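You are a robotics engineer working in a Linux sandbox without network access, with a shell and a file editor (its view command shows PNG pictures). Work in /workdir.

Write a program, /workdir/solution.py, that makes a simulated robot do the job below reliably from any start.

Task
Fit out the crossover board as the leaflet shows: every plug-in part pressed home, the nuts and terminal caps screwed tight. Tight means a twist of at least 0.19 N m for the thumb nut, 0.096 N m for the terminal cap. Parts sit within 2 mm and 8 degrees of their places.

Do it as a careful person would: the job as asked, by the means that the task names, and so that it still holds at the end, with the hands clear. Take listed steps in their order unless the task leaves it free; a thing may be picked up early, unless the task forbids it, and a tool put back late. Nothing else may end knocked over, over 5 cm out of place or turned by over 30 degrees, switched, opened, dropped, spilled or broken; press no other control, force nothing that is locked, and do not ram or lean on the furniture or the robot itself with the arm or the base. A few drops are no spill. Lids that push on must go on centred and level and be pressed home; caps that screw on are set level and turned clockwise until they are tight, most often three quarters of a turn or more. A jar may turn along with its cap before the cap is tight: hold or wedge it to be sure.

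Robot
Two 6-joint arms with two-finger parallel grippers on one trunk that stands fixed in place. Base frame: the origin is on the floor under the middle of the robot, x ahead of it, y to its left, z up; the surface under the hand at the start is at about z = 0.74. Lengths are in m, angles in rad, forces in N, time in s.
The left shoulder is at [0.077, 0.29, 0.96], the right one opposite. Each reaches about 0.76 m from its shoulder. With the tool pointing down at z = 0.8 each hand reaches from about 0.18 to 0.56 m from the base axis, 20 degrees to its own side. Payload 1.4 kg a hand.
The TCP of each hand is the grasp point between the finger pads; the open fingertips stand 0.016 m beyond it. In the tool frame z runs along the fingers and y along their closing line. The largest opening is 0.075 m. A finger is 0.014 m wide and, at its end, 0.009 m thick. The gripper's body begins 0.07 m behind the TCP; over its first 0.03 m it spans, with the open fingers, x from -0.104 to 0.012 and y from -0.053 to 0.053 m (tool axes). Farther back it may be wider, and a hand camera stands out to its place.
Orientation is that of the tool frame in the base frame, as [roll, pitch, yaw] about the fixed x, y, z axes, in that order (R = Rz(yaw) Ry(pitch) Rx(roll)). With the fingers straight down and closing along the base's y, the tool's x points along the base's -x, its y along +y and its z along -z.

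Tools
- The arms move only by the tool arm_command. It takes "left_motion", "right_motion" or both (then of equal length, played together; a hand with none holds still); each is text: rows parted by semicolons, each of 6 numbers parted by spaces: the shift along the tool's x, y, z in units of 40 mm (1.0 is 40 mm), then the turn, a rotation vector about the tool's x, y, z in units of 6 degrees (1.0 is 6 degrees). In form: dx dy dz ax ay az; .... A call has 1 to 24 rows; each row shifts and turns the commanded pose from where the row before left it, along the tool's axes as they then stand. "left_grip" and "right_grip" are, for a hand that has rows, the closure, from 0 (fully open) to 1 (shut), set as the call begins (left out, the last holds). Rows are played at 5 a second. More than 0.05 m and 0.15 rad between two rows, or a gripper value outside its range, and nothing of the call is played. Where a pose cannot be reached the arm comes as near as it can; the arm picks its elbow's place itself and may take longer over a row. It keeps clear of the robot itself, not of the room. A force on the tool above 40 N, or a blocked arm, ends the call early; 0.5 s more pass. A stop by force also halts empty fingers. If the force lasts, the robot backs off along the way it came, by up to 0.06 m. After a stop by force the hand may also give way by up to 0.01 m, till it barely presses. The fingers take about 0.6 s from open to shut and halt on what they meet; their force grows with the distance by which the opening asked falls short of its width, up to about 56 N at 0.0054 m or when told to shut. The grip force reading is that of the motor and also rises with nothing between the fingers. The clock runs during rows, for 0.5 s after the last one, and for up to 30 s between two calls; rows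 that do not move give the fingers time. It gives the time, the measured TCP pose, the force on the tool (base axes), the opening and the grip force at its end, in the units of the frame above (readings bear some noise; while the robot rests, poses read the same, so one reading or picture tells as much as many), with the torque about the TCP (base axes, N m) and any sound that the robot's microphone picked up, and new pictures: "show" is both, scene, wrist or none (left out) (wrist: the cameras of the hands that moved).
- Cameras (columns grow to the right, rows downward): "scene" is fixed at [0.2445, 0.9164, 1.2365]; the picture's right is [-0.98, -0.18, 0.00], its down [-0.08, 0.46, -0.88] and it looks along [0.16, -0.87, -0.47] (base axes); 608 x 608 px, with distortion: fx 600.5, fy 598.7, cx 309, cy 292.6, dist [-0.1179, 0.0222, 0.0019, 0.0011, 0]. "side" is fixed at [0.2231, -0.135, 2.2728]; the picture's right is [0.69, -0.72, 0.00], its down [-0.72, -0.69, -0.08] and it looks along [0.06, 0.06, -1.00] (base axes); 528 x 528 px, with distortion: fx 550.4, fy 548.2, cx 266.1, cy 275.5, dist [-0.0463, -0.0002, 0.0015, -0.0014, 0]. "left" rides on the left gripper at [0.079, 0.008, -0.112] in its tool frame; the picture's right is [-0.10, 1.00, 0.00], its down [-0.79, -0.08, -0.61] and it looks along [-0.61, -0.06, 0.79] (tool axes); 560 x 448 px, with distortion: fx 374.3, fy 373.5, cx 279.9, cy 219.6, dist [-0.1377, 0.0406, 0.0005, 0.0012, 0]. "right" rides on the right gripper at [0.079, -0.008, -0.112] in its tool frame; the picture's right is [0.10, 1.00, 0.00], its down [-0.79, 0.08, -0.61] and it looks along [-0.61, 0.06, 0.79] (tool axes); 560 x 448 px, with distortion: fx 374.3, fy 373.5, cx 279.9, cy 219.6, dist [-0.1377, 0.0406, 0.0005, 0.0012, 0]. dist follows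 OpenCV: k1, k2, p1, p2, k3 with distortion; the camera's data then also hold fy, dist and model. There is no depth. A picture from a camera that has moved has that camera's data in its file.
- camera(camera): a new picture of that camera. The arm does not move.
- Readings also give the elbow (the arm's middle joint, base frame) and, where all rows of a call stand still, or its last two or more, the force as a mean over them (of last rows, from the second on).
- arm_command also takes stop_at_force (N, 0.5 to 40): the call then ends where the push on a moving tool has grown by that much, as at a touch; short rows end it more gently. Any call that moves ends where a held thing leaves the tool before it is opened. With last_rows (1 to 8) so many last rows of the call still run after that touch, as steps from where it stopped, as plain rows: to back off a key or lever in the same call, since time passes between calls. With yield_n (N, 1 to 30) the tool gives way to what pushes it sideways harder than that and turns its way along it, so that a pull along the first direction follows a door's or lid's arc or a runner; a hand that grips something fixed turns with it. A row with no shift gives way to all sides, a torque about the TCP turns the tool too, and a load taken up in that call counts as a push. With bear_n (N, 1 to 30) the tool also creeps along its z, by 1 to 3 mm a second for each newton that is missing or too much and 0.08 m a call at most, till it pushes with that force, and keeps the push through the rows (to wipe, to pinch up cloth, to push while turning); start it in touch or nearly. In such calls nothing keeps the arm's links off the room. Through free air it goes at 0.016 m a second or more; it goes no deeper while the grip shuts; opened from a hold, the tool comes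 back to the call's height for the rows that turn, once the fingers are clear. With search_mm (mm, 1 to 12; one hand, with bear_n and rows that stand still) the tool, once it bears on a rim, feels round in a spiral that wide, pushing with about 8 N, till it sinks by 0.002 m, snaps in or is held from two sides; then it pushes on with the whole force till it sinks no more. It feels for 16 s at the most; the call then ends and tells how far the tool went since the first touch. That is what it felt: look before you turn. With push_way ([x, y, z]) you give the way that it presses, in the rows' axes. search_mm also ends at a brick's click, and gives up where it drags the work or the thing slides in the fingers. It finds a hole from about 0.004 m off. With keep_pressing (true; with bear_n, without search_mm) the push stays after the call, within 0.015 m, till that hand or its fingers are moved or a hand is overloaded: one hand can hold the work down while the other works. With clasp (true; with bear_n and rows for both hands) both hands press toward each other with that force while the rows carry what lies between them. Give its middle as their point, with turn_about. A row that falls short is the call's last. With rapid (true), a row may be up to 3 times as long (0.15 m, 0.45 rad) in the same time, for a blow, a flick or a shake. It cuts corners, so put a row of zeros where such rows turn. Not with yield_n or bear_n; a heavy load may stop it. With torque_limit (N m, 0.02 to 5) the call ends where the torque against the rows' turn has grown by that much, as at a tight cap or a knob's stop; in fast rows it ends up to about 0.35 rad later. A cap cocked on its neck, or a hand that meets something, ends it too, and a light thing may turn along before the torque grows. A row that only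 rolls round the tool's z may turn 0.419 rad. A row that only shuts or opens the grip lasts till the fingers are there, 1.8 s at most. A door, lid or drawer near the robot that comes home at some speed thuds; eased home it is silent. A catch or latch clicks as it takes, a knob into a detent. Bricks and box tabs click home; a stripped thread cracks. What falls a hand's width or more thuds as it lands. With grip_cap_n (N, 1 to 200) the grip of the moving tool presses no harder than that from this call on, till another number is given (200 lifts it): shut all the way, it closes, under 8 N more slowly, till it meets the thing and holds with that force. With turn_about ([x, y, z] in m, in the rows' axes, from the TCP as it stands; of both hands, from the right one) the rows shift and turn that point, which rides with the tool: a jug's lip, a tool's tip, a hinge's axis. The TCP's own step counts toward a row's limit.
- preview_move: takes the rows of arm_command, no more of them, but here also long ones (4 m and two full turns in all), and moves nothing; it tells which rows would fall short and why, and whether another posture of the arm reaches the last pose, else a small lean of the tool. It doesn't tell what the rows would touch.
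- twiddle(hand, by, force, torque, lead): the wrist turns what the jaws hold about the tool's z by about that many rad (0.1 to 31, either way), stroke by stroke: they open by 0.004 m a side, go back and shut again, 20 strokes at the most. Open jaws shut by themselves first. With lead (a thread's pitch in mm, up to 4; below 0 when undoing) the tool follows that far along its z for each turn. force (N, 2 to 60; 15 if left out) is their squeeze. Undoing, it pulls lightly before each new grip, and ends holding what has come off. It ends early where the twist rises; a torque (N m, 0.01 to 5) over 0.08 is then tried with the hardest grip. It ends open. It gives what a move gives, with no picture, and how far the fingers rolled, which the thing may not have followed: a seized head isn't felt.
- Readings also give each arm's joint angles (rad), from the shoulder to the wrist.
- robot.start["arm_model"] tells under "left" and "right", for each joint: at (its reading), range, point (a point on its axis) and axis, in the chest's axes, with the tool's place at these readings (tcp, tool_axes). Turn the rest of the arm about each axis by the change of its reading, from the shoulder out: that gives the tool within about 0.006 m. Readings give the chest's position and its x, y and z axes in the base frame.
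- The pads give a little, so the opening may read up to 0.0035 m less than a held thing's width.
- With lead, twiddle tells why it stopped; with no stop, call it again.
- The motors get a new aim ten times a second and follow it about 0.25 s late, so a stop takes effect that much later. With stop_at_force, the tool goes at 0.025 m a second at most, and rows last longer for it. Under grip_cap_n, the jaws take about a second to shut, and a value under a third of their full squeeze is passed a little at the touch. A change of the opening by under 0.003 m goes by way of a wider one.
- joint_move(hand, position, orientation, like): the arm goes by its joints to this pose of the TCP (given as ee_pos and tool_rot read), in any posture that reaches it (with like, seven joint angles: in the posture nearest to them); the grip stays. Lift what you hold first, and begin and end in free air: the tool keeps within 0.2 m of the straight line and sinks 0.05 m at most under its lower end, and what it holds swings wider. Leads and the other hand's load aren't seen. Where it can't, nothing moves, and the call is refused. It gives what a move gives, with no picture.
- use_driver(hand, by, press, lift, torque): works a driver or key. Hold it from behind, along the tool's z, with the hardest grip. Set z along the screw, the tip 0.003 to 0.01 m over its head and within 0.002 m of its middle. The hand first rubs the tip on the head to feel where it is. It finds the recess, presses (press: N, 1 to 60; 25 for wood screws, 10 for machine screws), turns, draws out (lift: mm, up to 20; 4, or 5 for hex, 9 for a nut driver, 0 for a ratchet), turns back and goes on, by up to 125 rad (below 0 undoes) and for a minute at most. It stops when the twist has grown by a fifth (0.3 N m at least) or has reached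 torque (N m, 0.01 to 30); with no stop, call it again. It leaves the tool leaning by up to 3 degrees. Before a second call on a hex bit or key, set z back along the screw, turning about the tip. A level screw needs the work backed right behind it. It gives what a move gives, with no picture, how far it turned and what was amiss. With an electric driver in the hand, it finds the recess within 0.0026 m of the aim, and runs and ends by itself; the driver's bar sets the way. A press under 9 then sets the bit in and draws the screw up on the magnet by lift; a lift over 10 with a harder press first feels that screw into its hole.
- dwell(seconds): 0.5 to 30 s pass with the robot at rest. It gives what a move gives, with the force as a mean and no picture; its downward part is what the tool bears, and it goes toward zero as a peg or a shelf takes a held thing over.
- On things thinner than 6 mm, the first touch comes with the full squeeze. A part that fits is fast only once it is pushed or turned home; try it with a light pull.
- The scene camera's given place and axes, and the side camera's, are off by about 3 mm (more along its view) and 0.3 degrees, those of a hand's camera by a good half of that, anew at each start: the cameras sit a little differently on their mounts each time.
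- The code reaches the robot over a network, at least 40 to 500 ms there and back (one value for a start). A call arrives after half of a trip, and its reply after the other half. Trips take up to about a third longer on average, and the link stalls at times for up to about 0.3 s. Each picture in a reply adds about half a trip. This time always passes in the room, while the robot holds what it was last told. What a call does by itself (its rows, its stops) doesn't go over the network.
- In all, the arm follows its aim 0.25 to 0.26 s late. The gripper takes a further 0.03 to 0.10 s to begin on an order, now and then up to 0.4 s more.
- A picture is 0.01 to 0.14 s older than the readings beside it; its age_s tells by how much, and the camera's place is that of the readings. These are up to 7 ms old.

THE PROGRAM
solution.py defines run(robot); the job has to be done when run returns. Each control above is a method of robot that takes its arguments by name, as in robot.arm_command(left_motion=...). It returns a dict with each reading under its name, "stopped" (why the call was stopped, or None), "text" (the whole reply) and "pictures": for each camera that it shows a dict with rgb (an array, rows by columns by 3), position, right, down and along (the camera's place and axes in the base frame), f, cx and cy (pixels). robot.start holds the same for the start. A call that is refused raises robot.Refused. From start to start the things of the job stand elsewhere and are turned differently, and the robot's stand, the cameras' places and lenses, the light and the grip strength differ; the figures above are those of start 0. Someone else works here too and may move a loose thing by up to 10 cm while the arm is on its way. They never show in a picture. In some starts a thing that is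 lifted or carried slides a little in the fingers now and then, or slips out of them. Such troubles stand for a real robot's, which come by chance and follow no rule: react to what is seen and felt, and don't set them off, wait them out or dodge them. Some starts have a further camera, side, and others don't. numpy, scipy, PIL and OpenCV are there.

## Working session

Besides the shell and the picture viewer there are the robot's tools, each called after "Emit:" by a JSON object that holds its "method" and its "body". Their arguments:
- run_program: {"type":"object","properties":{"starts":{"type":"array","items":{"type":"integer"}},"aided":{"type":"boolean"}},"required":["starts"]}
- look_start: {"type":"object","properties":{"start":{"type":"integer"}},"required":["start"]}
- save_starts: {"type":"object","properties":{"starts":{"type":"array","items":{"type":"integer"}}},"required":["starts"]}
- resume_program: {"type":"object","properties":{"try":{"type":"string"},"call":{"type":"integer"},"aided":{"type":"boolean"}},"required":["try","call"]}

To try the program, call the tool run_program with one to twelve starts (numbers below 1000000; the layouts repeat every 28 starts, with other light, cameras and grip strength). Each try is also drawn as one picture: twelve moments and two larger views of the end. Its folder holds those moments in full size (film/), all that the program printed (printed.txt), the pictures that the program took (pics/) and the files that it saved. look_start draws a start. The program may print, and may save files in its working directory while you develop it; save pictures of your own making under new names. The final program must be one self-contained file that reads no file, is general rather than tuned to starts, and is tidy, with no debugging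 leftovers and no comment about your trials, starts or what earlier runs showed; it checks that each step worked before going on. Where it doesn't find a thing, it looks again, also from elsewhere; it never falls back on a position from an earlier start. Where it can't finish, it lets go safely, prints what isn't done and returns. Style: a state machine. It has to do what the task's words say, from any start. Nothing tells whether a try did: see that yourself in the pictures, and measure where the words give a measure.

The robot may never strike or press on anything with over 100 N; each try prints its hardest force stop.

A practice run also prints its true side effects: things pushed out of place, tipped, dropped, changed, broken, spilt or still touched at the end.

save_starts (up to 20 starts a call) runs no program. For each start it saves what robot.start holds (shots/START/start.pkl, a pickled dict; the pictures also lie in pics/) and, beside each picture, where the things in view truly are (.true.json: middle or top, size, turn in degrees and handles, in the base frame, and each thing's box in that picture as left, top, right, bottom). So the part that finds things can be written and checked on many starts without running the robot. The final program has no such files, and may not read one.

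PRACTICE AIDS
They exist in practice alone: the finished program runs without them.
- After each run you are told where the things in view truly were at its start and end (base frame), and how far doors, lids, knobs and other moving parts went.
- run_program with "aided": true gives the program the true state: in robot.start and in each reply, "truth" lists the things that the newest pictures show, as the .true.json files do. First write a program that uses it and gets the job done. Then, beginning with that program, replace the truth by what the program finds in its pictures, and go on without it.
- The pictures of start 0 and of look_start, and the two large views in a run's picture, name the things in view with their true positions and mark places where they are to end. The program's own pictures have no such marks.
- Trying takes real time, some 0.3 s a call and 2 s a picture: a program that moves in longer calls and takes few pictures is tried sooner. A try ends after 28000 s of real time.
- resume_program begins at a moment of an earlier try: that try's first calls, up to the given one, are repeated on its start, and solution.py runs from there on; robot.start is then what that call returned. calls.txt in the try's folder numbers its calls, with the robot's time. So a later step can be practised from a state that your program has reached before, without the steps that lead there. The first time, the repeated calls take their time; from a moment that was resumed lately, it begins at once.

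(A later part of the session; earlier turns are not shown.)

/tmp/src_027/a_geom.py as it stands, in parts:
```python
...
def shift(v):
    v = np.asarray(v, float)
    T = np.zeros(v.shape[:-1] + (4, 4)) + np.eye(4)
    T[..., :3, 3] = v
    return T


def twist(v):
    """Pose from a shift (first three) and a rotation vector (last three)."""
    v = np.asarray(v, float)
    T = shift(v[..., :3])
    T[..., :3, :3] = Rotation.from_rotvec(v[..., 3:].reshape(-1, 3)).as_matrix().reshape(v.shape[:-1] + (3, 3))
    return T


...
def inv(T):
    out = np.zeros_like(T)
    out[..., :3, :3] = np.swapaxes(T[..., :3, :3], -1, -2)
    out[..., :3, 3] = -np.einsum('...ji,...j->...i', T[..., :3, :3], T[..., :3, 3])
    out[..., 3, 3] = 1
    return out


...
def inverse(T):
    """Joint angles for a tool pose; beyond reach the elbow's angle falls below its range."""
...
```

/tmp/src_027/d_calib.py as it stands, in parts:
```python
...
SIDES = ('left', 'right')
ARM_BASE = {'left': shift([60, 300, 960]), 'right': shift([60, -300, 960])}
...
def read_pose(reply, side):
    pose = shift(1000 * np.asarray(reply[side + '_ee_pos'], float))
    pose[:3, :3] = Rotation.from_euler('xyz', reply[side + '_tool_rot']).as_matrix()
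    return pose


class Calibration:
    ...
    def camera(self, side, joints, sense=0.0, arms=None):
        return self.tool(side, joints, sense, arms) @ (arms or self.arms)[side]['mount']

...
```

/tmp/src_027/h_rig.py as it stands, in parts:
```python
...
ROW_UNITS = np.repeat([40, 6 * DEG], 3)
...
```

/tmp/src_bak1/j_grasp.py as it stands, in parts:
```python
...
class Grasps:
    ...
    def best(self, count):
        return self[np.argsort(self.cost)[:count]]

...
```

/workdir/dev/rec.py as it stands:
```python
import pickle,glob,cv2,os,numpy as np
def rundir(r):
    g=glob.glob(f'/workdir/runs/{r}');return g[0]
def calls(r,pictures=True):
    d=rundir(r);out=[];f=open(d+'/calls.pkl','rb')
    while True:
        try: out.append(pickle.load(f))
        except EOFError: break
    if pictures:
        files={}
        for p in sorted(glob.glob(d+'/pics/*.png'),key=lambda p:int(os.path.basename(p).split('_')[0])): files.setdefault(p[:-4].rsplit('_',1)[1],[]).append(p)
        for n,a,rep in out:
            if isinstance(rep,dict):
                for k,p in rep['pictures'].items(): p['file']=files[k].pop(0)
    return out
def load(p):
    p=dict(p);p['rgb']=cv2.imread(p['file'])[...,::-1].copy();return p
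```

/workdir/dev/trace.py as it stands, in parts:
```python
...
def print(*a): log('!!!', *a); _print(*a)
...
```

View /tmp/a.png

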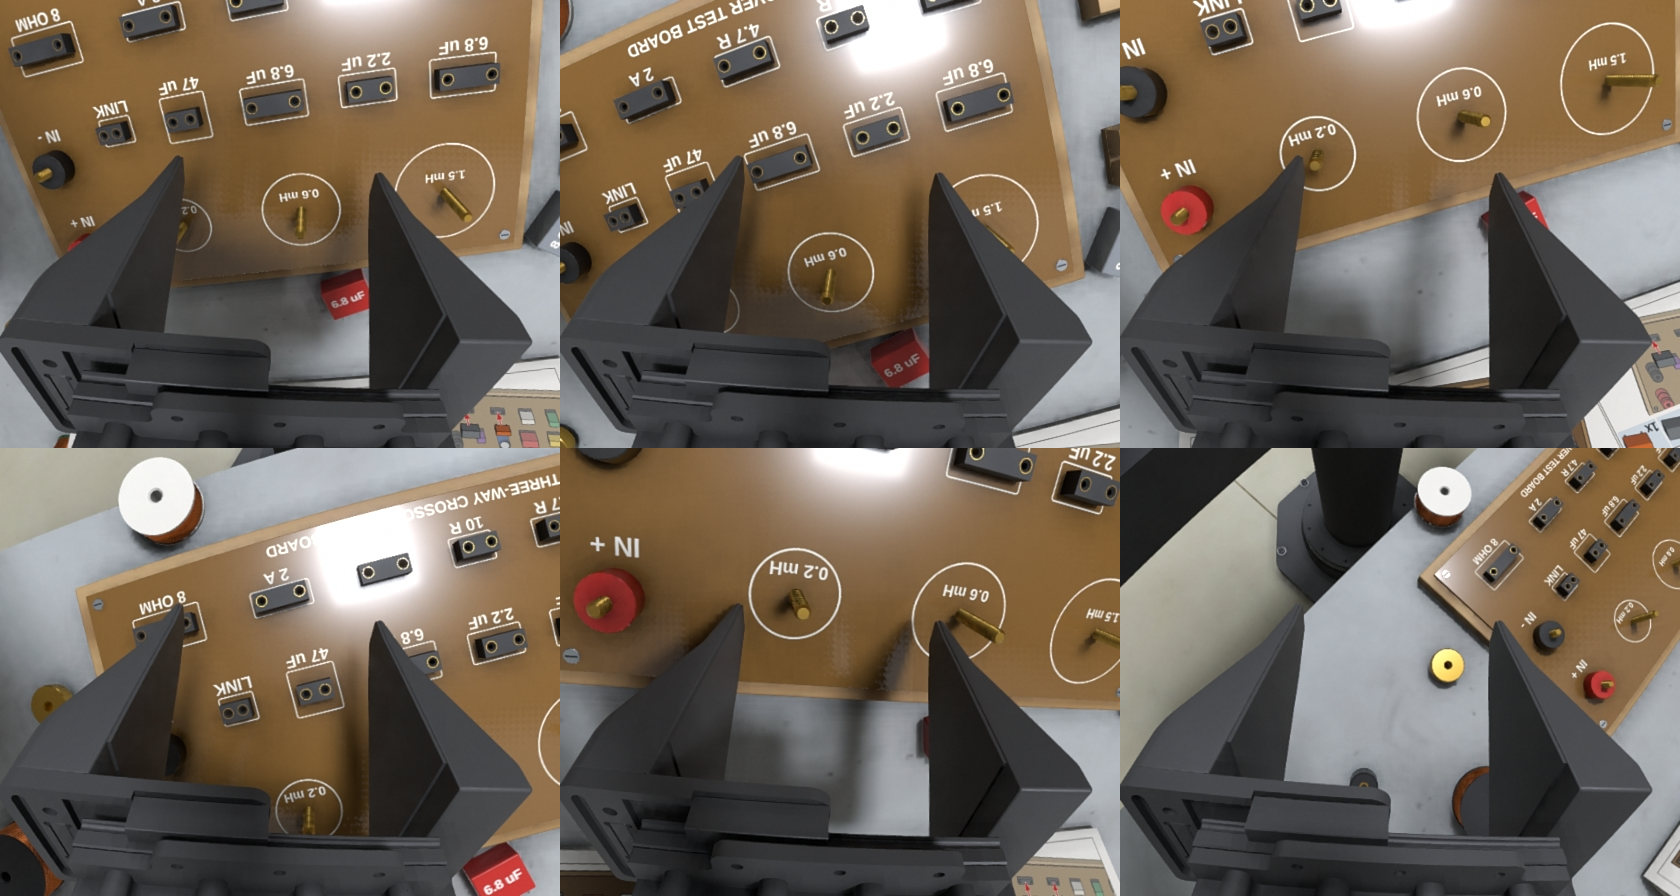

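View /workdir/runs/028_start6/film/01_27s.png

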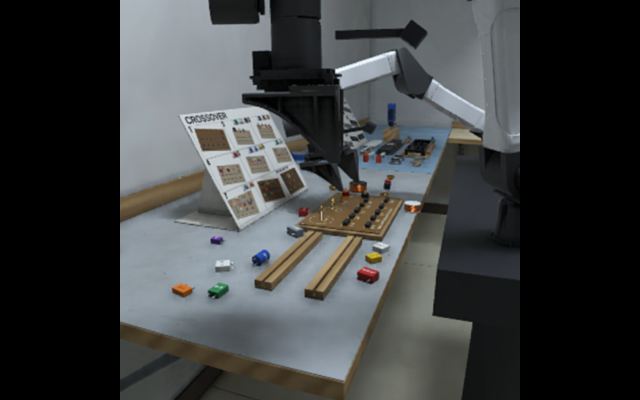

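```bash
cd /workdir; cat src/d_calib.py; cat > dev/t73.py <<'E'
import sys;sys.path[:0]=['/workdir/dev','/workdir/src']
from rec import calls
from h_rig import *
np.set_printoptions(precision=2,suppress=True,linewidth=200)
C=[c for c in calls(sys.argv[1],False) if isinstance(c[2],dict)]
side=sys.argv[2]
P=read_pose(C[0][2],side)
for k,(n,a,r) in enumerate(C[:int(sys.argv[4])]):
    if n=='joint_move' and a['hand']==side:
        P=shift(np.array(a['position'])*1e3);P[:3,:3]=Rotation.from_euler('xyz',a['orientation']).as_matrix()
    Q=[]
    if side+'_motion' in a:
        for row in a[side+'_motion'].split(';'):
            P=P@twist(np.array(row.split(),float)*ROW_UNITS);Q.append(inverse(inv(ARM_BASE[side])@P))
    if side+'_ee_pos' in r and k>=int(sys.argv[3]) and Q:
        q=inverse(inv(ARM_BASE[side])@read_pose(r,side))
        print(k,'aim',Q[-1],'got',q,'slack',np.round((Q[-1]-q)*1e3),np.array(r[side+'_wrist_force']),np.array(r[side+'_wrist_torque']))
E
python dev/t73.py 028_start6 right 0 200
```

```text
from c_view import *


# -------------------------------------------------------------- calibration

SIDES = ('left', 'right')
ARM_BASE = {'left': shift([60, 300, 960]), 'right': shift([60, -300, 960])}
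MOUNT = {side: frame([-0.0975 * sign, 0.9952, 0], [-0.6094, -0.0597 * sign, 0.7906], [79, 8 * sign, -112])
         for side, sign in zip(SIDES, (1, -1))}
PIVOT = shift([0, 0, 150])
SEAT_SPREAD = np.array([1.2, 1.2, 2.0, 0.2 * DEG, 0.2 * DEG, 0.2 * DEG])


def read_pose(reply, side):
    pose = shift(1000 * np.asarray(reply[side + '_ee_pos'], float))
    pose[:3, :3] = Rotation.from_euler('xyz', reply[side + '_tool_rot']).as_matrix()
    return pose


class Calibration:
    """What the joints' readings mean in the board frame, fitted to the hand cameras' views of the board.

    The unknowns are the board's place and turn, and for each arm the error of its base, the joints' zeros,
    their sag under the arm's weight, their backlash, and the seat of its camera."""

    ARM_USUAL = DEG * np.concatenate([np.zeros(12), [0, 0.1, 0.2, 0.7, 0.5, 0], [-0.1] + [-0.04] * 5, np.zeros(6)])
    ARM_SPREAD = np.concatenate([[2.0] * 3, [0.3 * DEG] * 3, DEG * np.array([1.2, 1.2, 1.2, 3, 3, 3]),
                                 DEG * np.array([0.01, 0.1, 0.1, 0.3, 0.3, 0.01]), [0.04 * DEG] * 6, SEAT_SPREAD])
    USUAL = np.concatenate([[425, 20, 756, 0], ARM_USUAL, ARM_USUAL])
    SPREAD = np.concatenate([[70, 70, 4, 4 * DEG], ARM_SPREAD, ARM_SPREAD])
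    MISFIT = np.diag(np.array([0.3] * 3 + [0.08 * DEG] * 3) ** 2)

    def __init__(self):
        self.sightings = {side: [] for side in SIDES}
        self.seats = {}
        self.state = np.zeros(len(self.USUAL))
        self.covariance = np.eye(len(self.USUAL))
        self.arms = self.unpack(self.state)

    def unpack(self, state):
        values = self.USUAL + state * self.SPREAD
        to_board = inv(shift(values[..., :3]) @ turn(2, values[..., 3]))
        arms = {'base': to_board}
        for side, v in zip(SIDES, (values[..., 4:34], values[..., 34:])):
            arms[side] = dict(origin=to_board @ ARM_BASE[side] @ twist(v[..., :6]), zero=v[..., 6:12], sag=v[..., 12:18],
                              lash=v[..., 18:24], mount=MOUNT[side] @ twist(v[..., 24:]))
        return arms

    def true_joints(self, side, joints, sense=0.0, arms=None):
        arm = (arms or self.arms)[side]
        return joints + arm['zero'] + arm['sag'] * weight_torques(joints) + arm['lash'] * sense

    def tool(self, side, joints, sense=0.0, arms=None):
        return (arms or self.arms)[side]['origin'] @ forward(self.true_joints(side, joints, sense, arms))

    def camera(self, side, joints, sense=0.0, arms=None):
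        return self.tool(side, joints, sense, arms) @ (arms or self.arms)[side]['mount']

    def joints(self, side, pose):
        """Readings at which the tool truly has this pose."""
        arm = self.arms[side]
        true = inverse(inv(arm['origin']) @ pose) - arm['zero']
        return true - arm['sag'] * weight_torques(true - arm['sag'] * weight_torques(true))

    def variants(self):
        """The present fit, and one copy of it for a small step in each unknown."""
        steps = np.vstack([np.zeros(len(self.state)), 1e-3 * np.eye(len(self.state))])
        return self.unpack((self.state + steps)[:, None])

    def doubt(self, side, joints):
        """How far (mm) a point ahead of the camera may lie from where it is expected."""
        poses = self.camera(side, joints, 0.0, self.variants())[:, 0] @ shift([0, 0, 220])
        J = (poses[1:, :3, 3] - poses[0, :3, 3]).T / 1e-3
        return np.sqrt(np.linalg.eigvalsh(J @ self.covariance @ J.T)[-1] + 0.25)

    def add(self, side, joints, sense, pose, information):
        covariance = np.linalg.inv(information + 1e-3 * np.eye(6)) + self.MISFIT
        self.sightings[side].append((joints, sense, inv(pose @ PIVOT), np.linalg.cholesky(np.linalg.inv(covariance)).T))

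    def misfits(self, side, arms):
        joints, sense, seen, whiten = (np.array(column) for column in zip(*self.sightings[side]))
        return np.einsum('nij,...nj->...ni', whiten, untwist(seen @ self.camera(side, joints, sense, arms) @ PIVOT))

    def fit(self, rounds=2):
        for _ in range(rounds):
            arms = self.variants()
            matrix, vector = np.eye(len(self.state)), self.state.copy()
            errors = [self.misfits(side, arms) for side in SIDES if self.sightings[side]]
            errors += [untwist(inv(seat) @ arms[side]['mount']) @ whiten.T for side, (seat, whiten) in self.seats.items()]
            for error in errors:
                size = np.mean(error[0] ** 2, -1, keepdims=True)
                error = error / np.sqrt(1 + size / max(4, 4 * np.median(size)))
                J = (error[1:] - error[0]).reshape(len(self.state), -1) / 1e-3
                matrix += J @ J.T
                vector += J @ error[0].ravel()
            self.covariance = np.linalg.inv(matrix)
            self.state = self.state - self.covariance @ vector
        self.arms = self.unpack(self.state)
1 aim [-0.52  0.15  1.58  1.41  0.   -0.22] got [-0.51  0.16  1.58  1.4   0.01 -0.21] slack [ -9. -12.   4.   9.  -4.  -2.] [ 2.  -0.7  0.3] [-0.01  0.    0.03]
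8 aim [-0.01  0.47  1.79  0.99 -0.73  0.63] got [-0.01  0.46  1.78  1.   -0.73  0.62] slack [ 5.  6.  6. -8. -5.  5.] [ 0.2 -1.3  0.5] [-0.01  0.   -0.02]
10 aim [ 0.46  0.69  1.56  0.74 -0.27  1.01] got [ 0.46  0.67  1.57  0.74 -0.28  1.  ] slack [  4.  13. -15.  -1.   8.   5.] [ 0.7  0.1 -0.6] [ 0.02 -0.01  0.03]
11 aim [ 0.51  0.83  1.3   0.99 -0.1   0.93] got [ 0.51  0.82  1.31  0.98 -0.11  0.93] slack [  5.  10. -12.   8.   8.  -4.] [-1.7 -1.6  0.2] [ 0.04 -0.03  0.  ]
12 aim [ 0.55  0.93  1.08  1.18 -0.05  0.83] got [ 0.55  0.92  1.08  1.17 -0.06  0.84] slack [ 4.  7. -5.  5.  5. -5.] [-2.2 -0.7  0. ] [ 0.04 -0.02 -0.04]
13 aim [ 0.53  1.08  0.97  1.26 -0.24  0.94] got [ 0.53  1.07  0.96  1.22 -0.23  0.94] slack [-3.  6.  6. 37. -3.  4.] [-5.7 -2.6  0.2] [ 0.08 -0.2   0.  ]
15 aim [ 0.32  1.09  0.88  1.4  -0.27  0.64] got [ 0.33  1.09  0.88  1.19 -0.26  0.63] slack [ -3.  -1.  -6. 204.  -4.   0.] [-7.8 -0.8 -1.9] [ 0.22 -0.75 -0.03]
18 aim [-0.52  0.15  1.58  1.42  0.   -0.22] got [-0.52  0.15  1.58  1.4   0.   -0.22] slack [ 1. -7.  7. 11.  4. -1.] [0.7 0.3 0.1] [ 0.01 -0.04 -0.05]
25 aim [ 0.09  0.39  1.79  0.88 -0.58  0.39] got [ 0.09  0.38  1.79  0.88 -0.56  0.39] slack [  2.  10.  -1.   2. -12.  -3.] [ 1.9 -1.3  0.7] [-0.02 -0.02  0.03]
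27 aim [-0.08  0.62  1.79  0.82 -0.62  0.78] got [-0.07  0.61  1.79  0.82 -0.61  0.77] slack [-3.  8. -3. -3. -6.  6.] [-2.  -0.1  0.4] [ 0.   -0.05  0.02]
28 aim [-0.21  0.7   1.92  0.69 -0.84  0.63] got [-0.21  0.68  1.92  0.7  -0.83  0.64] slack [ -5.  11.   4.  -4. -12. -11.] [0.6 0.7 0.9] [-0.03  0.05 -0.01]
29 aim [ 0.12  0.48  2.19  0.17 -0.64  1.36] got [ 0.11  0.49  2.19  0.18 -0.64  1.36] slack [  4. -10.   8.  -7.   2.   8.] [ 1.8 -0.5 -0.8] [ 0.03 -0.01 -0.01]
30 aim [ 0.55  0.32  2.3  -0.13 -0.27  1.7 ] got [ 0.55  0.32  2.3  -0.12 -0.27  1.7 ] slack [ 2.  4.  2. -9. -2.  1.] [ 0.1 -0.4  1.8] [-0.02  0.04 -0.08]
31 aim [ 0.68  0.08  2.47 -0.1  -0.06  1.98] got [ 0.67  0.09  2.46 -0.08 -0.07  1.98] slack [  6. -10.   7. -17.   7.   3.] [ 1.8  1.4 -0.2] [-0.05  0.01  0.04]
32 aim [-0.52  0.16  1.57  1.41  0.01 -0.22] got [-0.51  0.16  1.58  1.4   0.   -0.21] slack [ -9.   1.  -6.   9.   3. -10.] [-0.5  0.8 -0.8] [ 0.   -0.02  0.02]
41 aim [ 0.25  0.88  1.1   0.64 -0.59  1.57] got [ 0.25  0.87  1.1   0.64 -0.58  1.57] slack [ 1.  7. -4. -1. -9.  3.] [-4.9 -0.8 -0.4] [ 0.01 -0.05  0.03]
43 aim [ 0.04  0.8   1.01  0.99 -0.13  1.43] got [ 0.05  0.82  1.    0.99 -0.14  1.43] slack [ -4. -19.  12.   1.   4.  -4.] [-2.4  0.6 -1.3] [ 0.02 -0.03 -0.01]
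44 aim [ 0.39  0.96  1.29  1.47 -0.27  0.69] got [ 0.39  0.96  1.29  1.28 -0.26  0.7 ] slack [  5.  -0.   2. 194.  -4.  -8.] [-1.8 -0.7 -0.5] [ 0.21 -0.59  0.03]
47 aim [-0.52  0.15  1.58  1.42  0.   -0.22] got [-0.51  0.15  1.58  1.4   0.   -0.21] slack [-8. -7.  2. 11.  4. -4.] [ 1.7 -0.7  0.5] [ 0.01 -0.07 -0.01]
54 aim [-0.1   0.43  1.77  1.06 -0.72  0.62] got [-0.1   0.43  1.77  1.06 -0.72  0.61] slack [ 1.  4.  0. -2. -7.  4.] [-1.3  0.1  0.6] [-0.01  0.02  0.  ]
56 aim [-0.17  0.77  1.87  0.73 -0.83  0.98] got [-0.17  0.76  1.87  0.73 -0.82  0.97] slack [-2.  8.  0. -2. -8. 15.] [0.6 0.1 1.3] [ 0.   -0.03  0.04]
57 aim [ 0.28  0.88  1.42  0.95 -0.72  0.89] got [ 0.28  0.9   1.41  0.96 -0.72  0.89] slack [  0. -14.  15. -13.  -7.   3.] [ 1.4  0.2 -0.3] [-0.07 -0.01  0.03]
58 aim [ 0.24  1.03  1.21  1.25 -0.64  1.05] got [ 0.24  1.02  1.22  1.23 -0.65  1.04] slack [-3. 10. -7. 22.  9.  8.] [-2.7 -0.2  0.1] [ 0.06 -0.08  0.  ]
59 aim [ 0.33  1.05  1.05  1.26 -0.2   0.41] got [ 0.32  1.05  1.04  1.23 -0.2   0.42] slack [ 2. -7.  6. 25.  0. -3.] [-0.2 -1.  -0.2] [ 0.07 -0.11 -0.05]
60 aim [ 0.36  1.18  0.8   1.44 -0.22  0.24] got [ 0.36  1.16  0.81  1.15 -0.21  0.26] slack [  5.  16. -11. 283.  -5. -19.] [-11.5  -3.9  -3.1] [ 0.37 -1.06 -0.03]
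63 aim [-0.52  0.15  1.59  1.41  0.   -0.22] got [-0.51  0.15  1.57  1.4   0.   -0.21] slack [-4. -2. 17. 10.  3. -2.] [ 1.9 -1.4  1.7] [ 0.01 -0.01 -0.01]
70 aim [ 0.15  0.51  1.66  1.03 -0.55  0.23] got [ 0.15  0.51  1.66  1.03 -0.55  0.22] slack [ 1.  6.  4. -2. -6.  1.] [0.5 0.3 1.7] [-0.04 -0.02  0.03]
72 aim [ 0.49  0.67  1.54  0.69 -0.37 -0.22] got [ 0.48  0.67  1.54  0.7  -0.38 -0.21] slack [ 4.  2.  2. -7.  2. -1.] [ 2.3  1.  -0.6] [-0.03  0.01 -0.02]
73 aim [ 0.63  0.73  1.55  0.92  0.22 -0.4 ] got [ 0.63  0.72  1.55  0.92  0.21 -0.4 ] slack [ 6.  7. -1.  5. 10.  1.] [-0.3  0.1 -0.3] [ 0.06  0.01 -0.01]
74 aim [ 0.88  0.72  1.57  0.87  0.44 -0.66] got [ 0.87  0.72  1.56  0.88  0.43 -0.66] slack [  6.  -5.   4. -12.  10.  -3.] [1.  0.4 0.8] [ 0.02  0.02 -0.02]
75 aim [ 1.02  0.72  1.73  0.76  0.62 -1.02] got [ 1.01  0.73  1.73  0.77  0.62 -1.02] slack [ 4. -6.  1. -4.  6. -0.] [ 0.   0.7 -0.2] [-0.01  0.01 -0.01]
76 aim [ 1.21  0.72  1.71  0.62  0.76 -0.71] got [ 1.21  0.72  1.71  0.62  0.75 -0.72] slack [ 6. -5. -1. -9.  5.  7.] [ 1.   1.5 -0.2] [-0.04  0.02  0.01]
77 aim [-0.52  0.15  1.57  1.41 -0.   -0.21] got [-0.51  0.16  1.57  1.41 -0.   -0.21] slack [-7. -9.  7.  6. -1.  2.] [ 1.3 -0.8  0.3] [-0.03  0.   -0.03]
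88 aim [ 0.1   0.52  1.59  0.52 -0.45  1.52] got [ 0.09  0.51  1.6   0.52 -0.44  1.52] slack [ 5. 12. -7.  4. -4. -2.] [-0.3 -0.8  0.4] [-0.03  0.04 -0.01]
90 aim [-0.18  0.47  1.54  0.56 -0.03  1.92] got [-0.17  0.48  1.55  0.56 -0.04  1.91] slack [ -1. -10.  -2.   1.  10.   4.] [-1.1  1.3 -1.1] [ 0.01 -0.03  0.04]
91 aim [-0.31  0.41  1.56  1.03  0.08  1.71] got [-0.31  0.41  1.56  1.02  0.08  1.71] slack [-3. -4. -1.  5.  4. -3.] [ 0.6  0.7 -0.1] [-0.01 -0.04 -0.05]
92 aim [-0.52  0.15  1.58  1.41 -0.   -0.22] got [-0.51  0.15  1.58  1.41  0.   -0.21] slack [-2. -7.  7.  8. -5. -7.] [1.9 0.2 0.7] [-0.07 -0.03 -0.03]
94 aim [-0.5   0.47  1.52  1.17  0.08 -0.01] got [-0.51  0.47  1.52  1.17  0.07 -0.02] slack [ 2. -1.  1. -4.  6.  6.] [-2.6  1.4  0.2] [0.04 0.05 0.  ]
96 aim [-0.39  0.61  1.72  1.46 -0.34  0.38] got [-0.39  0.61  1.71  1.35 -0.33  0.39] slack [  3.   5.   4. 119.  -5.  -3.] [ 0.   0.  -0.4] [-0.18 -0.39  0.02]
99 aim [-0.52  0.15  1.57  1.41  0.   -0.22] got [-0.51  0.15  1.58  1.4  -0.   -0.21] slack [-2. -6. -7. 11.  9. -7.] [-0.7  1.1 -1.1] [ 0.01 -0.04 -0.02]
106 aim [-0.06  0.48  1.84  0.93 -0.75  0.48] got [-0.06  0.47  1.84  0.93 -0.75  0.47] slack [ 4.  5.  4. -2. -7.  5.] [-0.2 -0.3  1.2] [-0.01  0.01 -0.04]
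108 aim [ 0.25  0.82  1.48  0.9  -0.58  0.96] got [ 0.25  0.81  1.49  0.89 -0.58  0.96] slack [ 2. 11. -9. 10.  3.  4.] [-1.8 -0.2  0.2] [ 0.01 -0.04  0.01]
109 aim [ 0.47  0.83  1.33  0.83 -0.34  0.44] got [ 0.47  0.83  1.33  0.83 -0.35  0.45] slack [ 3.  6. -4. -2.  5. -6.] [-0.8 -1.4  0.7] [ 0.03  0.03 -0.07]
110 aim [ 0.58  0.94  1.09  1.1  -0.06  0.06] got [ 0.58  0.94  1.09  1.1  -0.07  0.06] slack [ 4.  0.  4. -2.  4. -2.] [ 0.   0.1 -0.3] [ 0.01  0.05 -0.01]
111 aim [ 0.41  1.09  0.91  1.32 -0.1   0.27] got [ 0.42  1.08  0.92  1.21 -0.09  0.27] slack [ -4.   4. -10. 107.  -5.   8.] [-6.2 -2.9 -1.7] [ 0.11 -0.42  0.05]
114 aim [-0.52  0.15  1.59  1.41  0.   -0.22] got [-0.51  0.16  1.58  1.41  0.   -0.21] slack [-4. -8.  7.  8.  1. -3.] [ 2.2 -0.5  1.4] [ 0.01 -0.07 -0.01]
121 aim [ 0.04  0.34  1.77  1.06 -0.59  0.24] got [ 0.03  0.34  1.76  1.06 -0.59  0.24] slack [ 9.  3.  7. -7. -4.  8.] [ 0.7 -0.5  0.6] [-0.05 -0.01  0.03]
123 aim [ 0.22  0.3   1.99  0.53 -0.31  0.51] got [ 0.22  0.31  1.97  0.54 -0.31  0.5 ] slack [  6.  -5.  11. -12.   5.   8.] [ 3.3  0.3 -0.5] [0.02 0.03 0.04]
124 aim [ 0.55  0.22  2.    0.48 -0.14  0.36] got [ 0.55  0.23  1.99  0.49 -0.14  0.37] slack [  1. -12.  12. -10.   3. -12.] [0.9 0.6 0.8] [0.03 0.03 0.03]
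125 aim [ 0.4   0.13  2.04  0.56 -0.11 -0.23] got [ 0.41  0.14  2.03  0.56 -0.11 -0.22] slack [ -8. -10.  12.  -6.   1.  -6.] [1.1 0.6 0.2] [ 0.01 -0.05  0.01]
126 aim [ 0.29  0.02  2.25  0.37 -0.23  0.42] got [ 0.29  0.03  2.25  0.38 -0.22  0.42] slack [-1. -4.  5. -7. -5.  7.] [-0.4  0.2  0.4] [-0.06 -0.01 -0.01]
127 aim [ 0.41  0.05  2.51 -0.03 -0.02  1.44] got [ 0.4   0.04  2.5  -0.03 -0.03  1.43] slack [ 5.  5.  6. -8.  8.  7.] [-0.9 -0.7  1. ] [-0.02  0.04  0.06]
128 aim [-0.52  0.16  1.57  1.41  0.01 -0.22] got [-0.51  0.16  1.58  1.4   0.01 -0.22] slack [-2.  0. -1.  9. -0.  2.] [ 0.1  1.3 -0.2] [-0.03 -0.02 -0.02]
137 aim [-0.49  0.27  1.71  1.07  0.04 -0.54] got [-0.49  0.26  1.7   1.08  0.03 -0.54] slack [ 2.  3.  7. -8.  5. -6.] [ 0.5 -0.4  0.7] [ 0.01 -0.01 -0.05]
139 aim [ 0.4   0.57  1.47  0.45  0.07 -1.89] got [ 0.39  0.56  1.47  0.46  0.07 -1.89] slack [  7.   2.   6. -12.  -5.  -4.] [-1.4 -0.8  0.7] [0.03 0.   0.02]
140 aim [ 0.33  0.59  1.67  0.64  0.64 -1.66] got [ 0.33  0.59  1.67  0.64  0.64 -1.66] slack [-3.  0.  0.  3.  4.  6.] [0.5 0.5 0.6] [0.03 0.04 0.03]
141 aim [ 0.54  0.3   1.92  1.08  0.23 -1.32] got [ 0.53  0.31  1.92  1.08  0.23 -1.33] slack [ 7. -9.  5.  3. -2. 11.] [ 1.   0.  -0.3] [0.02 0.05 0.02]
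142 aim [ 0.49  0.39  1.73  0.39  0.52 -1.67] got [ 0.49  0.39  1.73  0.4   0.51 -1.66] slack [ -6.  -1.   5. -13.   6.  -6.] [-1.6 -1.5 -1.8] [0.01 0.02 0.06]
143 aim [-0.09  0.6   1.69  0.37  0.81 -1.4 ] got [-0.09  0.59  1.7   0.36  0.81 -1.42] slack [ 2. 10. -7. 16.  7. 14.] [-0.1 -0.1  0. ] [ 0.02 -0.03  0.03]
144 aim [ 0.07  0.7   1.59  0.22  0.68 -1.91] got [ 0.07  0.69  1.61  0.22  0.69 -1.91] slack [  4.  13. -14.  -1.  -9.  -3.] [-1.3  0.4  0.2] [-0.03  0.01  0.  ]
145 aim [-0.52  0.15  1.57  1.41 -0.01 -0.21] got [-0.52  0.16  1.56  1.4  -0.   -0.21] slack [  0. -10.   9.   7.  -6.   7.] [ 0.2 -0.5  0. ] [-0.03 -0.07  0.04]
147 aim [-0.57  0.2   1.79  1.29  0.05 -0.2 ] got [-0.57  0.19  1.78  1.3   0.05 -0.21] slack [ -1.   6.  11. -10.   5.   3.] [0.4 0.3 0.6] [0.03 0.   0.  ]
149 aim [-0.15  0.63  1.53  0.34  0.13 -1.67] got [-0.16  0.62  1.53  0.34  0.13 -1.67] slack [ 3.  9. -6. -6. -2. -4.] [-2.  -0.3 -0.1] [ 0.03 -0.01  0.  ]
150 aim [-0.25  0.71  1.74  0.98  0.79 -1.58] got [-0.24  0.71  1.73  0.98  0.78 -1.58] slack [-6.  1.  8.  1.  7.  5.] [-2.   0.7  1. ] [0.03 0.01 0.01]
151 aim [-0.52  0.15  1.57  1.41 -0.   -0.21] got [-0.52  0.15  1.57  1.4  -0.   -0.22] slack [ 1. -7.  2.  7. -3.  8.] [ 1.8 -0.4 -0.4] [-0.01 -0.03  0.02]
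155 aim [ 0.47  0.54  1.62  1.18 -0.55  0.41] got [ 0.47  0.54  1.61  1.19 -0.55  0.41] slack [ 6.  4.  8. -3. -7.  4.] [-1.  -0.2  0.7] [-0.02 -0.03  0.02]
157 aim [ 0.36  0.56  2.01  1.08  0.49 -0.37] got [ 0.36  0.57  2.    1.09  0.49 -0.36] slack [ -6.  -9.   9. -11.   5.  -9.] [ 1.3  1.2 -0.1] [0.02 0.02 0.  ]
158 aim [ 0.27  0.49  1.83  0.82  0.61 -0.9 ] got [ 0.27  0.5   1.84  0.82  0.61 -0.89] slack [-4. -5. -8. -4.  0. -6.] [-1.8  0.6 -0.2] [ 0.01  0.03 -0.01]
159 aim [-0.26  0.59  1.58  0.13  0.46 -1.78] got [-0.26  0.58  1.59  0.14  0.46 -1.77] slack [ -2.   8.  -6. -11.   0.  -5.] [-4.2  1.3 -0.4] [-0.02  0.01 -0.03]
160 aim [-0.52  0.15  1.57  1.41 -0.   -0.21] got [-0.51  0.16  1.57  1.4   0.   -0.21] slack [-4. -8.  4.  7. -6. -0.] [ 1.1 -0.4  0.4] [-0.03 -0.01  0.03]
172 aim [ 0.18  0.61  1.51  0.75 -0.98  0.66] got [ 0.18  0.6   1.5   0.75 -0.97  0.66] slack [  3.   8.   2.  -2. -10.   2.] [ 0.2 -1.3  0.1] [-0.03  0.02  0.  ]
173 aim [ 0.28  0.67  1.5   0.66 -1.13  0.79] got [ 0.28  0.66  1.5   0.65 -1.12  0.79] slack [ 4.  9. -6.  4. -7.  1.] [-1.9  0.2 -0.3] [-0.01 -0.06 -0.04]
176 aim [ 0.5   0.78  1.07  0.85 -0.47  1.17] got [ 0.5   0.78  1.07  0.85 -0.47  1.17] slack [ 2.  4.  3. -3. -1.  1.] [4.7 1.9 1.7] [-0.04  0.06  0.  ]
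180 aim [ 0.67  0.53  1.67  0.17 -0.52  0.91] got [ 0.67  0.54  1.69  0.16 -0.52  0.92] slack [  4.  -2. -12.   6.  -7.  -6.] [1.7 1.1 0.2] [-0.03  0.01 -0.03]
182 aim [ 0.71  0.64  1.63  0.09 -0.5   0.96] got [ 0.71  0.62  1.64  0.09 -0.5   0.96] slack [  4.  11. -11.  -4.  -2.   7.] [-2.2 -1.  -0.4] [ 0.03 -0.04  0.  ]
183 aim [ 0.72  0.63  1.64  0.08 -0.5   0.97] got [ 0.71  0.63  1.64  0.09 -0.5   0.96] slack [  2.   2.   2. -10.  -1.   5.] [-0.1 -0.4  0.8] [0.   0.   0.05]
184 aim [ 0.71  0.62  1.65  0.07 -0.5   0.96] got [ 0.71  0.63  1.64  0.08 -0.5   0.96] slack [ 1. -2.  7. -6. -0.  4.] [ 0.1  0.  -0.2] [-0.03  0.01  0.01]
185 aim [ 0.71  0.62  1.66  0.07 -0.5   0.96] got [ 0.71  0.63  1.65  0.07 -0.5   0.96] slack [ 0. -5.  5. -5. -3. -2.] [-0.1  0.   0.5] [-0.03  0.02  0.04]
186 aim [ 0.72  0.66  1.62  0.07 -0.5   0.97] got [ 0.72  0.65  1.63  0.06 -0.5   0.97] slack [  3.   9. -13.   5.  -6.   3.] [-1.1 -0.9 -0.1] [ 0.01 -0.03  0.04]
187 aim [ 0.73  0.65  1.62  0.07 -0.5   0.98] got [ 0.72  0.65  1.62  0.07 -0.5   0.97] slack [ 4.  1. -1. -0.  2.  5.] [-0.4 -1.5  0.6] [ 0.02 -0.03  0.02]
188 aim [ 0.73  0.65  1.63  0.05 -0.5   0.98] got [ 0.72  0.65  1.62  0.06 -0.5   0.97] slack [ 4. -2. 11. -7.  2.  6.] [0.2 1.  0.7] [-0.03  0.    0.08]
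189 aim [ 0.73  0.65  1.65  0.04 -0.5   0.98] got [ 0.72  0.65  1.65  0.05 -0.5   0.97] slack [ 3. -5.  5. -5. -0.  5.] [ 0.9  0.2 -0.6] [-0.01 -0.03  0.01]
190 aim [ 0.73  0.65  1.65  0.04 -0.5   0.98] got [ 0.72  0.65  1.64  0.04 -0.51  0.97] slack [ 3. -6. 10. -5.  9.  4.] [ 0.9  0.4 -0.3] [0.08 0.02 0.04]
192 aim [ 0.69  0.58  1.69  0.1  -0.53  0.94] got [ 0.69  0.59  1.68  0.09 -0.52  0.95] slack [ -2. -10.   1.   7.  -7.  -5.] [ 2.3  2.1 -0.6] [ 0.    0.   -0.04]
193 aim [0.54 0.57 1.72 0.68 0.04 0.39] got [0.55 0.55 1.72 0.68 0.04 0.4 ] slack [-4. 12. -2.  0.  0. -5.] [0.5 0.8 0.8] [0.02 0.01 0.  ]
195 aim [0.54 0.6  1.76 0.61 0.04 0.4 ] got [0.54 0.58 1.75 0.62 0.04 0.39] slack [ -3.  15.  12. -18.   1.   1.] [0.2 1.2 5.4] [-0.1   0.03 -0.02]
196 aim [0.54 0.65 1.78 0.56 0.07 0.39] got [0.54 0.59 1.75 0.62 0.04 0.4 ] slack [  0.  62.  33. -58.  24.  -3.] [-1.1  0.5 14.6] [-0.15  0.17  0.04]
197 aim [0.54 0.6  1.75 0.61 0.04 0.4 ] got [0.54 0.58 1.75 0.63 0.04 0.39] slack [  1.  11.   7. -15.   4.   3.] [-1.9 -0.7  1.4] [-0.02  0.01  0.01]
198 aim [0.54 0.6  1.75 0.61 0.05 0.37] got [0.54 0.58 1.75 0.62 0.05 0.37] slack [ 2. 16.  5. -9.  1.  0.] [-0.8 -0.7  3.4] [-0.03  0.01  0.  ]
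199 aim [0.54 0.65 1.78 0.55 0.07 0.37] got [0.54 0.59 1.75 0.61 0.05 0.37] slack [  0.  62.  36. -57.  21.  -1.] [ 0.5  1.2 15.1] [-0.14  0.23 -0.01]
```

```bash
cd /workdir; cat > dev/t74.py <<'E'
import sys,glob,os;sys.path[:0]=['/workdir/dev','/workdir/src']
from rec import calls
from h_rig import *
np.set_printoptions(precision=2,suppress=True,linewidth=200)
for d in sorted(glob.glob('/workdir/runs/0*')):
  try: C=[c for c in calls(os.path.basename(d),False) if isinstance(c[2],dict)]
  except Exception: continue
  if not C or 'left_ee_pos' not in C[0][2]: continue
  out=[]
  for side in SIDES:
    P=read_pose(C[0][2],side);best=(0,);bad=[]
    for k,(n,a,r) in enumerate(C):
        if n=='joint_move' and a['hand']==side:
            P=shift(np.array(a['position'])*1e3);P[:3,:3]=Rotation.from_euler('xyz',a['orientation']).as_matrix()
        if side+'_motion' in a:
            for row in a[side+'_motion'].split(';'): P=P@twist(np.array(row.split(),float)*ROW_UNITS)
            if r['stopped']: P=read_pose(r,side)
            A=inverse(inv(ARM_BASE[side])@P);q=inverse(inv(ARM_BASE[side])@read_pose(r,side))
            if q[1]+q[3]>best[0]: best=(round(q[1]+q[3],2),k,q.round(2).tolist(),int((A-q)[3]*1e3))
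    out.append(best)
  print(os.path.basename(d),*out)
E
python dev/t74.py | tail -45
```

```text
Traceback (most recent call last):
  File "/workdir/dev/t74.py", line 18, in <module>
    A=inverse(inv(ARM_BASE[side])@P);q=inverse(inv(ARM_BASE[side])@read_pose(r,side))
                                                                   ~~~~~~~~~^^^^^^^^
  File "/workdir/src/d_calib.py", line 15, in read_pose
    pose = shift(1000 * np.asarray(reply[side + '_ee_pos'], float))
                                   ~~~~~^^^^^^^^^^^^^^^^^^
KeyError: 'left_ee_pos'
```

```bash
cd /workdir; sed -i "s#/workdir/runs/0\*#/workdir/runs/0[12][0-9]*#; s#if side+'_motion' in a:#if side+'_motion' in a and side+'_ee_pos' in r:#" dev/t74.py; python dev/t74.py | tail -48 | sed 's/np.float64//g'
```

```text
010_start25 ((1.93), 4, [-0.15, 0.85, 1.37, 1.08, 0.36, -0.83], 3) ((2.79), 55, [0.49, 1.33, 0.42, 1.46, -0.28, 1.27], 143)
011_start0 ((2.43), 414, [-0.58, 1.17, 0.69, 1.25, -0.01, 0.98], 29) ((2.25), 14, [0.67, 0.88, 1.01, 1.37, 0.05, 1.26], 7)
012_start14 ((2.42), 106, [0.04, 1.19, 0.75, 1.23, -0.02, -0.52], 7) ((1.83), 8, [0.24, 0.65, 1.5, 1.19, -0.77, 0.41], 1)
013_start14 ((1.97), 4, [-0.33, 0.77, 1.45, 1.2, 0.29, -1.36], 7) ((1.96), 119, [0.38, 0.97, 1.17, 0.99, -0.05, -1.43], 12)
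014_start14 ((1.99), 5, [-0.25, 0.86, 1.48, 1.12, 0.6, -1.0], 2) ((1.96), 97, [0.38, 0.97, 1.17, 0.99, -0.05, -1.43], 7)
015_start0 ((2.5), 7, [-0.41, 1.09, 0.81, 1.42, 0.3, -0.94], 3) ((2.21), 33, [-0.31, 0.81, 1.37, 1.41, 0.02, -0.33], 8)
015_start13 ((2.49), 7, [-0.22, 1.03, 1.0, 1.45, 0.38, -1.33], 7) ((2.22), 38, [-0.47, 0.77, 1.45, 1.45, -0.29, 0.76], -1)
016_start1 ((2.6), 7, [-0.65, 1.19, 0.67, 1.41, -0.17, 0.49], 6) ((2.71), 13, [0.54, 1.32, 0.43, 1.39, -0.43, 1.14], 3)
016_start10 ((2.04), 24, [0.19, 0.85, 1.07, 1.19, 0.24, 0.47], -2) ((2.38), 11, [0.89, 1.12, 0.7, 1.27, -0.16, 0.49], 15)
016_start17 ((2.34), 7, [-0.31, 1.11, 0.95, 1.22, 0.49, -1.21], -1) ((2.48), 13, [0.74, 1.04, 0.68, 1.44, 0.16, 1.66], 6)
016_start20 ((2.13), 55, [-0.46, 0.84, 1.37, 1.28, 0.36, -1.93], 5) ((2.31), 11, [0.55, 1.08, 0.74, 1.24, -0.37, 1.69], 5)
016_start24 ((2.28), 7, [-0.14, 1.03, 1.17, 1.25, 0.58, -1.03], 1) ((2.61), 14, [0.39, 1.17, 0.8, 1.44, -0.44, 1.39], 5)
016_start27 ((2.27), 6, [-0.43, 0.98, 0.93, 1.29, 0.24, -0.73], 12) ((2.52), 12, [0.69, 1.15, 0.63, 1.37, 0.18, 1.5], 1)
016_start4 ((2.61), 6, [-0.47, 1.23, 0.5, 1.38, 0.42, -1.45], 30) ((2.41), 42, [-0.3, 1.06, 0.7, 1.35, -0.2, 0.47], 13)
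016_start51 ((2.57), 7, [-0.97, 1.12, 0.84, 1.44, -0.3, 0.47], 20) ((2.5), 13, [0.83, 1.08, 0.77, 1.42, -0.03, 0.39], 1)
017_start14 (0,) (0,)
018_start14 ((2.68), 736, [-1.19, 1.33, 0.44, 1.35, -0.09, 1.95], -62) ((2.49), 63, [0.24, 1.05, 1.16, 1.43, 0.34, -1.5], 0)
024_start14 ((2.61), 488, [0.0, 1.17, 0.68, 1.44, -0.24, -1.47], 18) ((2.48), 70, [0.13, 1.05, 1.1, 1.43, 0.24, -1.25], -7)
024_start2 ((2.41), 76, [-0.03, 1.1, 1.05, 1.31, 0.95, -1.73], 8) ((2.69), 427, [0.1, 1.31, 0.44, 1.38, -0.49, 1.29], -35)
024_start23 ((2.24), 900, [0.08, 0.82, 1.33, 1.42, -0.47, 1.83], -8) ((2.81), 190, [0.84, 1.32, 0.37, 1.49, 0.15, 1.64], 113)
024_start26 ((2.59), 870, [-0.64, 1.23, 0.56, 1.36, 0.04, 1.98], -19) ((2.79), 132, [0.84, 1.25, 0.36, 1.54, 0.24, 1.57], 58)
024_start3 ((2.55), 7, [-0.51, 1.14, 0.79, 1.42, 0.28, -0.73], 9) ((2.57), 263, [0.51, 1.26, 0.5, 1.32, 0.08, 1.91], 40)
024_start9 ((2.67), 695, [-0.01, 1.23, 0.78, 1.44, -0.43, 1.88], -23) ((2.76), 13, [0.86, 1.3, 0.42, 1.46, -0.09, 0.92], -14)
025_start0 ((2.0), 45, [-0.31, 0.6, 1.08, 1.4, 0.03, 0.32], 10) (0,)
026_start0 ((2.07), 69, [0.27, 0.63, 0.86, 1.44, 0.18, 0.57], 4) (0,)
027_start14 ((2.11), 49, [0.3, 0.74, 1.75, 1.37, 0.17, -1.06], 8) ((2.46), 107, [0.41, 1.04, 1.24, 1.42, 0.57, -1.37], 11)
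027_start2 ((2.33), 176, [-0.34, 1.2, 0.64, 1.13, 0.42, 0.98], -26) ((2.56), 109, [-0.25, 1.12, 0.93, 1.45, -0.03, 1.37], 0)
027_start23 ((2.07), 22, [0.21, 0.62, 1.68, 1.44, -0.34, 1.02], 5) ((2.27), 102, [0.93, 1.07, 0.82, 1.2, -0.02, -1.69], 7)
027_start26 ((2.18), 7, [-0.66, 0.89, 1.2, 1.29, 0.11, -1.35], 6) ((2.61), 110, [0.84, 1.17, 0.54, 1.43, 0.25, 1.42], 23)
027_start3 ((2.47), 7, [-0.44, 1.1, 0.9, 1.37, 0.41, -0.8], 21) ((2.44), 78, [0.02, 1.16, 0.82, 1.28, -0.32, 1.73], 16)
027_start5 ((2.62), 6, [-0.47, 1.23, 0.51, 1.39, 0.44, -1.44], 10) ((2.47), 63, [-0.01, 1.05, 1.09, 1.42, 0.4, -1.5], -7)
028_start23 ((1.92), 39, [0.34, 0.54, 1.62, 1.38, 0.51, -0.2], -4) ((2.07), 38, [0.42, 0.82, 1.72, 1.25, -0.78, 0.15], 4)
028_start26 ((2.3), 7, [-0.32, 1.01, 1.23, 1.29, 0.53, -1.33], 9) ((2.05), 35, [-0.1, 0.63, 1.85, 1.42, 0.15, -0.67], 2)
028_start3 ((2.55), 7, [-0.51, 1.13, 0.8, 1.42, 0.28, -0.73], 4) ((1.91), 58, [0.46, 0.89, 1.14, 1.01, -1.17, 1.56], -2)
028_start5 ((2.6), 6, [-0.53, 1.26, 0.48, 1.34, 0.35, -1.05], -13) ((2.24), 11, [0.36, 1.02, 0.95, 1.22, -0.26, 0.6], -3)
028_start6 ((2.7), 23, [-0.34, 1.27, 0.78, 1.43, 0.74, -1.04], -4) ((2.32), 60, [0.36, 1.16, 0.81, 1.15, -0.21, 0.26], 283)
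028_start8 ((2.33), 23, [-0.44, 0.91, 1.03, 1.42, -0.1, 0.68], 0) ((2.19), 32, [-0.61, 0.76, 1.58, 1.43, -0.47, 1.48], 7)
```

```bash
cd /workdir; cat > solution.py <<'E'
def run(robot):
    r = robot.dwell(seconds=0.5)
    print(r['text'])
    robot.camera(camera='scene')
    try:
        robot.camera(camera='side')
    except Exception as e:
        print(e)
    robot.camera(camera='left')
E
sed -n 55,63p runs/028_start6/calls.txt
```

```text
55 121.0 s camera
56 123.8 s arm_command
57 126.3 s arm_command
58 128.3 s arm_command
59 131.0 s arm_command
60 132.7 s arm_command
61 134.2 s dwell
62 135.4 s joint_move
63 139.2 s arm_command
```

Emit:
{"method": "resume_program", "body": {"try": "028_start6", "call": 60}}

```text
start 6: the program ran to its end; ended at 131 s after 4 calls; force stops 0; side effects: none; picture: runs/029_start6/film.png
truly, at the start (base frame, m): large coil middle [0.458, -0.332, 0.753], turned -93.0 degrees; medium coil middle [0.265, -0.172, 0.751], turned -29.0 degrees; small coil middle [0.706, -0.35, 0.749], turned -54.0 degrees; film capacitor middle [0.529, -0.037, 0.748], turned 106.0 degrees; box capacitor middle [0.295, 0.18, 0.746], turned -132.0 degrees; film capacitor middle [0.286, 0.264, 0.748], turned -19.0 degrees; can capacitor middle [0.493, 0.266, 0.751], turned -5.0 degrees; cement resistor middle [0.543, 0.309, 0.746], turned 121.0 degrees; power resistor middle [0.502, 0.398, 0.746], turned -4.0 degrees; cement resistor middle [0.288, 0.122, 0.746], turned 155.0 degrees; tweeter fuse middle [0.559, 0.41, 0.745], turned 166.0 degrees; link plug middle [0.625, 0.206, 0.746], turned 95.0 degrees; load plug middle [0.492, 0.106, 0.749], turned -31.0 degrees; thumb nut middle [0.361, -0.275, 0.746], turned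 3.0 degrees; thumb nut middle [0.535, -0.312, 0.746], turned -10.0 degrees; thumb nut middle [0.388, -0.53, 0.746], turned 137.0 degrees
truly, at the end (base frame, m): large coil middle [0.458, -0.332, 0.753], turned -93.0 degrees; medium coil middle [0.265, -0.172, 0.751], turned -29.0 degrees; small coil middle [0.706, -0.35, 0.749], turned -54.0 degrees; film capacitor middle [0.529, -0.037, 0.748], turned 106.0 degrees; box capacitor middle [0.295, 0.18, 0.746], turned -132.0 degrees; film capacitor middle [0.286, 0.264, 0.748], turned -19.0 degrees; can capacitor middle [0.493, 0.266, 0.751], turned -5.0 degrees; cement resistor middle [0.543, 0.309, 0.746], turned 121.0 degrees; power resistor middle [0.502, 0.398, 0.746], turned -4.0 degrees; cement resistor middle [0.288, 0.122, 0.746], turned 155.0 degrees; tweeter fuse middle [0.559, 0.41, 0.745], turned 166.0 degrees; link plug middle [0.625, 0.206, 0.746], turned 95.0 degrees; load plug middle [0.492, 0.106, 0.749], turned -31.0 degrees; thumb nut middle [0.361, -0.275, 0.746], turned 3.0 degrees; thumb nut middle [0.535, -0.312, 0.746], turned -10.0 degrees; thumb nut middle [0.388, -0.53, 0.746], turned 137.0 degrees
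clock: 130.2
left_ee_pos: [0.2903, 0.442, 1.003]
left_tool_rot: [-3.141, 0.004, -2.84]
left_wrist_force: [0.2, -0.1, -0.2]
left_mean force: [-0.27, -0.17, -0.56]
left_wrist_torque: [-0.02, 0.0, 0.0]
left_grip_width: 0.0752
left_grasp_force: 0.1
left_joint angles: [-0.518, 0.157, 0.0, 1.564, 1.417, 1.569, -0.216]
left_elbow: [0.1132, 0.331, 1.219]
right_ee_pos: [0.487, -0.091, 0.791]
right_tool_rot: [2.931, -0.035, -3.028]
right_wrist_force: [-12.3, -4.2, -1.8]
right_mean force: [-10.95, -3.35, -2.29]
right_wrist_torque: [0.36, -1.01, -0.03]
right_grip_width: 0.0751
right_grasp_force: 0.1
right_joint angles: [0.36, 1.162, 0.0, 0.803, 1.157, 1.358, 0.251]
right_elbow: [0.3059, -0.2088, 1.0627]
chest position: [0.0, 0.0001, 0.96]
chest axes: [[1.0, 0.0, 0.0], [0.0, 1.0, 0.0], [0.0, 0.0, 1.0]]
```

```bash
cd /workdir; ls runs/029_start6/pics | tail; python -c "
import cv2,glob,numpy as np
f=sorted(glob.glob('runs/029_start6/pics/*scene.png'))[-1]
a=cv2.imread(f);cv2.imwrite('/tmp/a.png',cv2.resize(a,None,fx=2,fy=2,interpolation=cv2.INTER_CUBIC))"
```

```text
080_right.json
080_right.png
082_scene.json
082_scene.png
083_side.json
083_side.png
084_left.json
084_left.png
```

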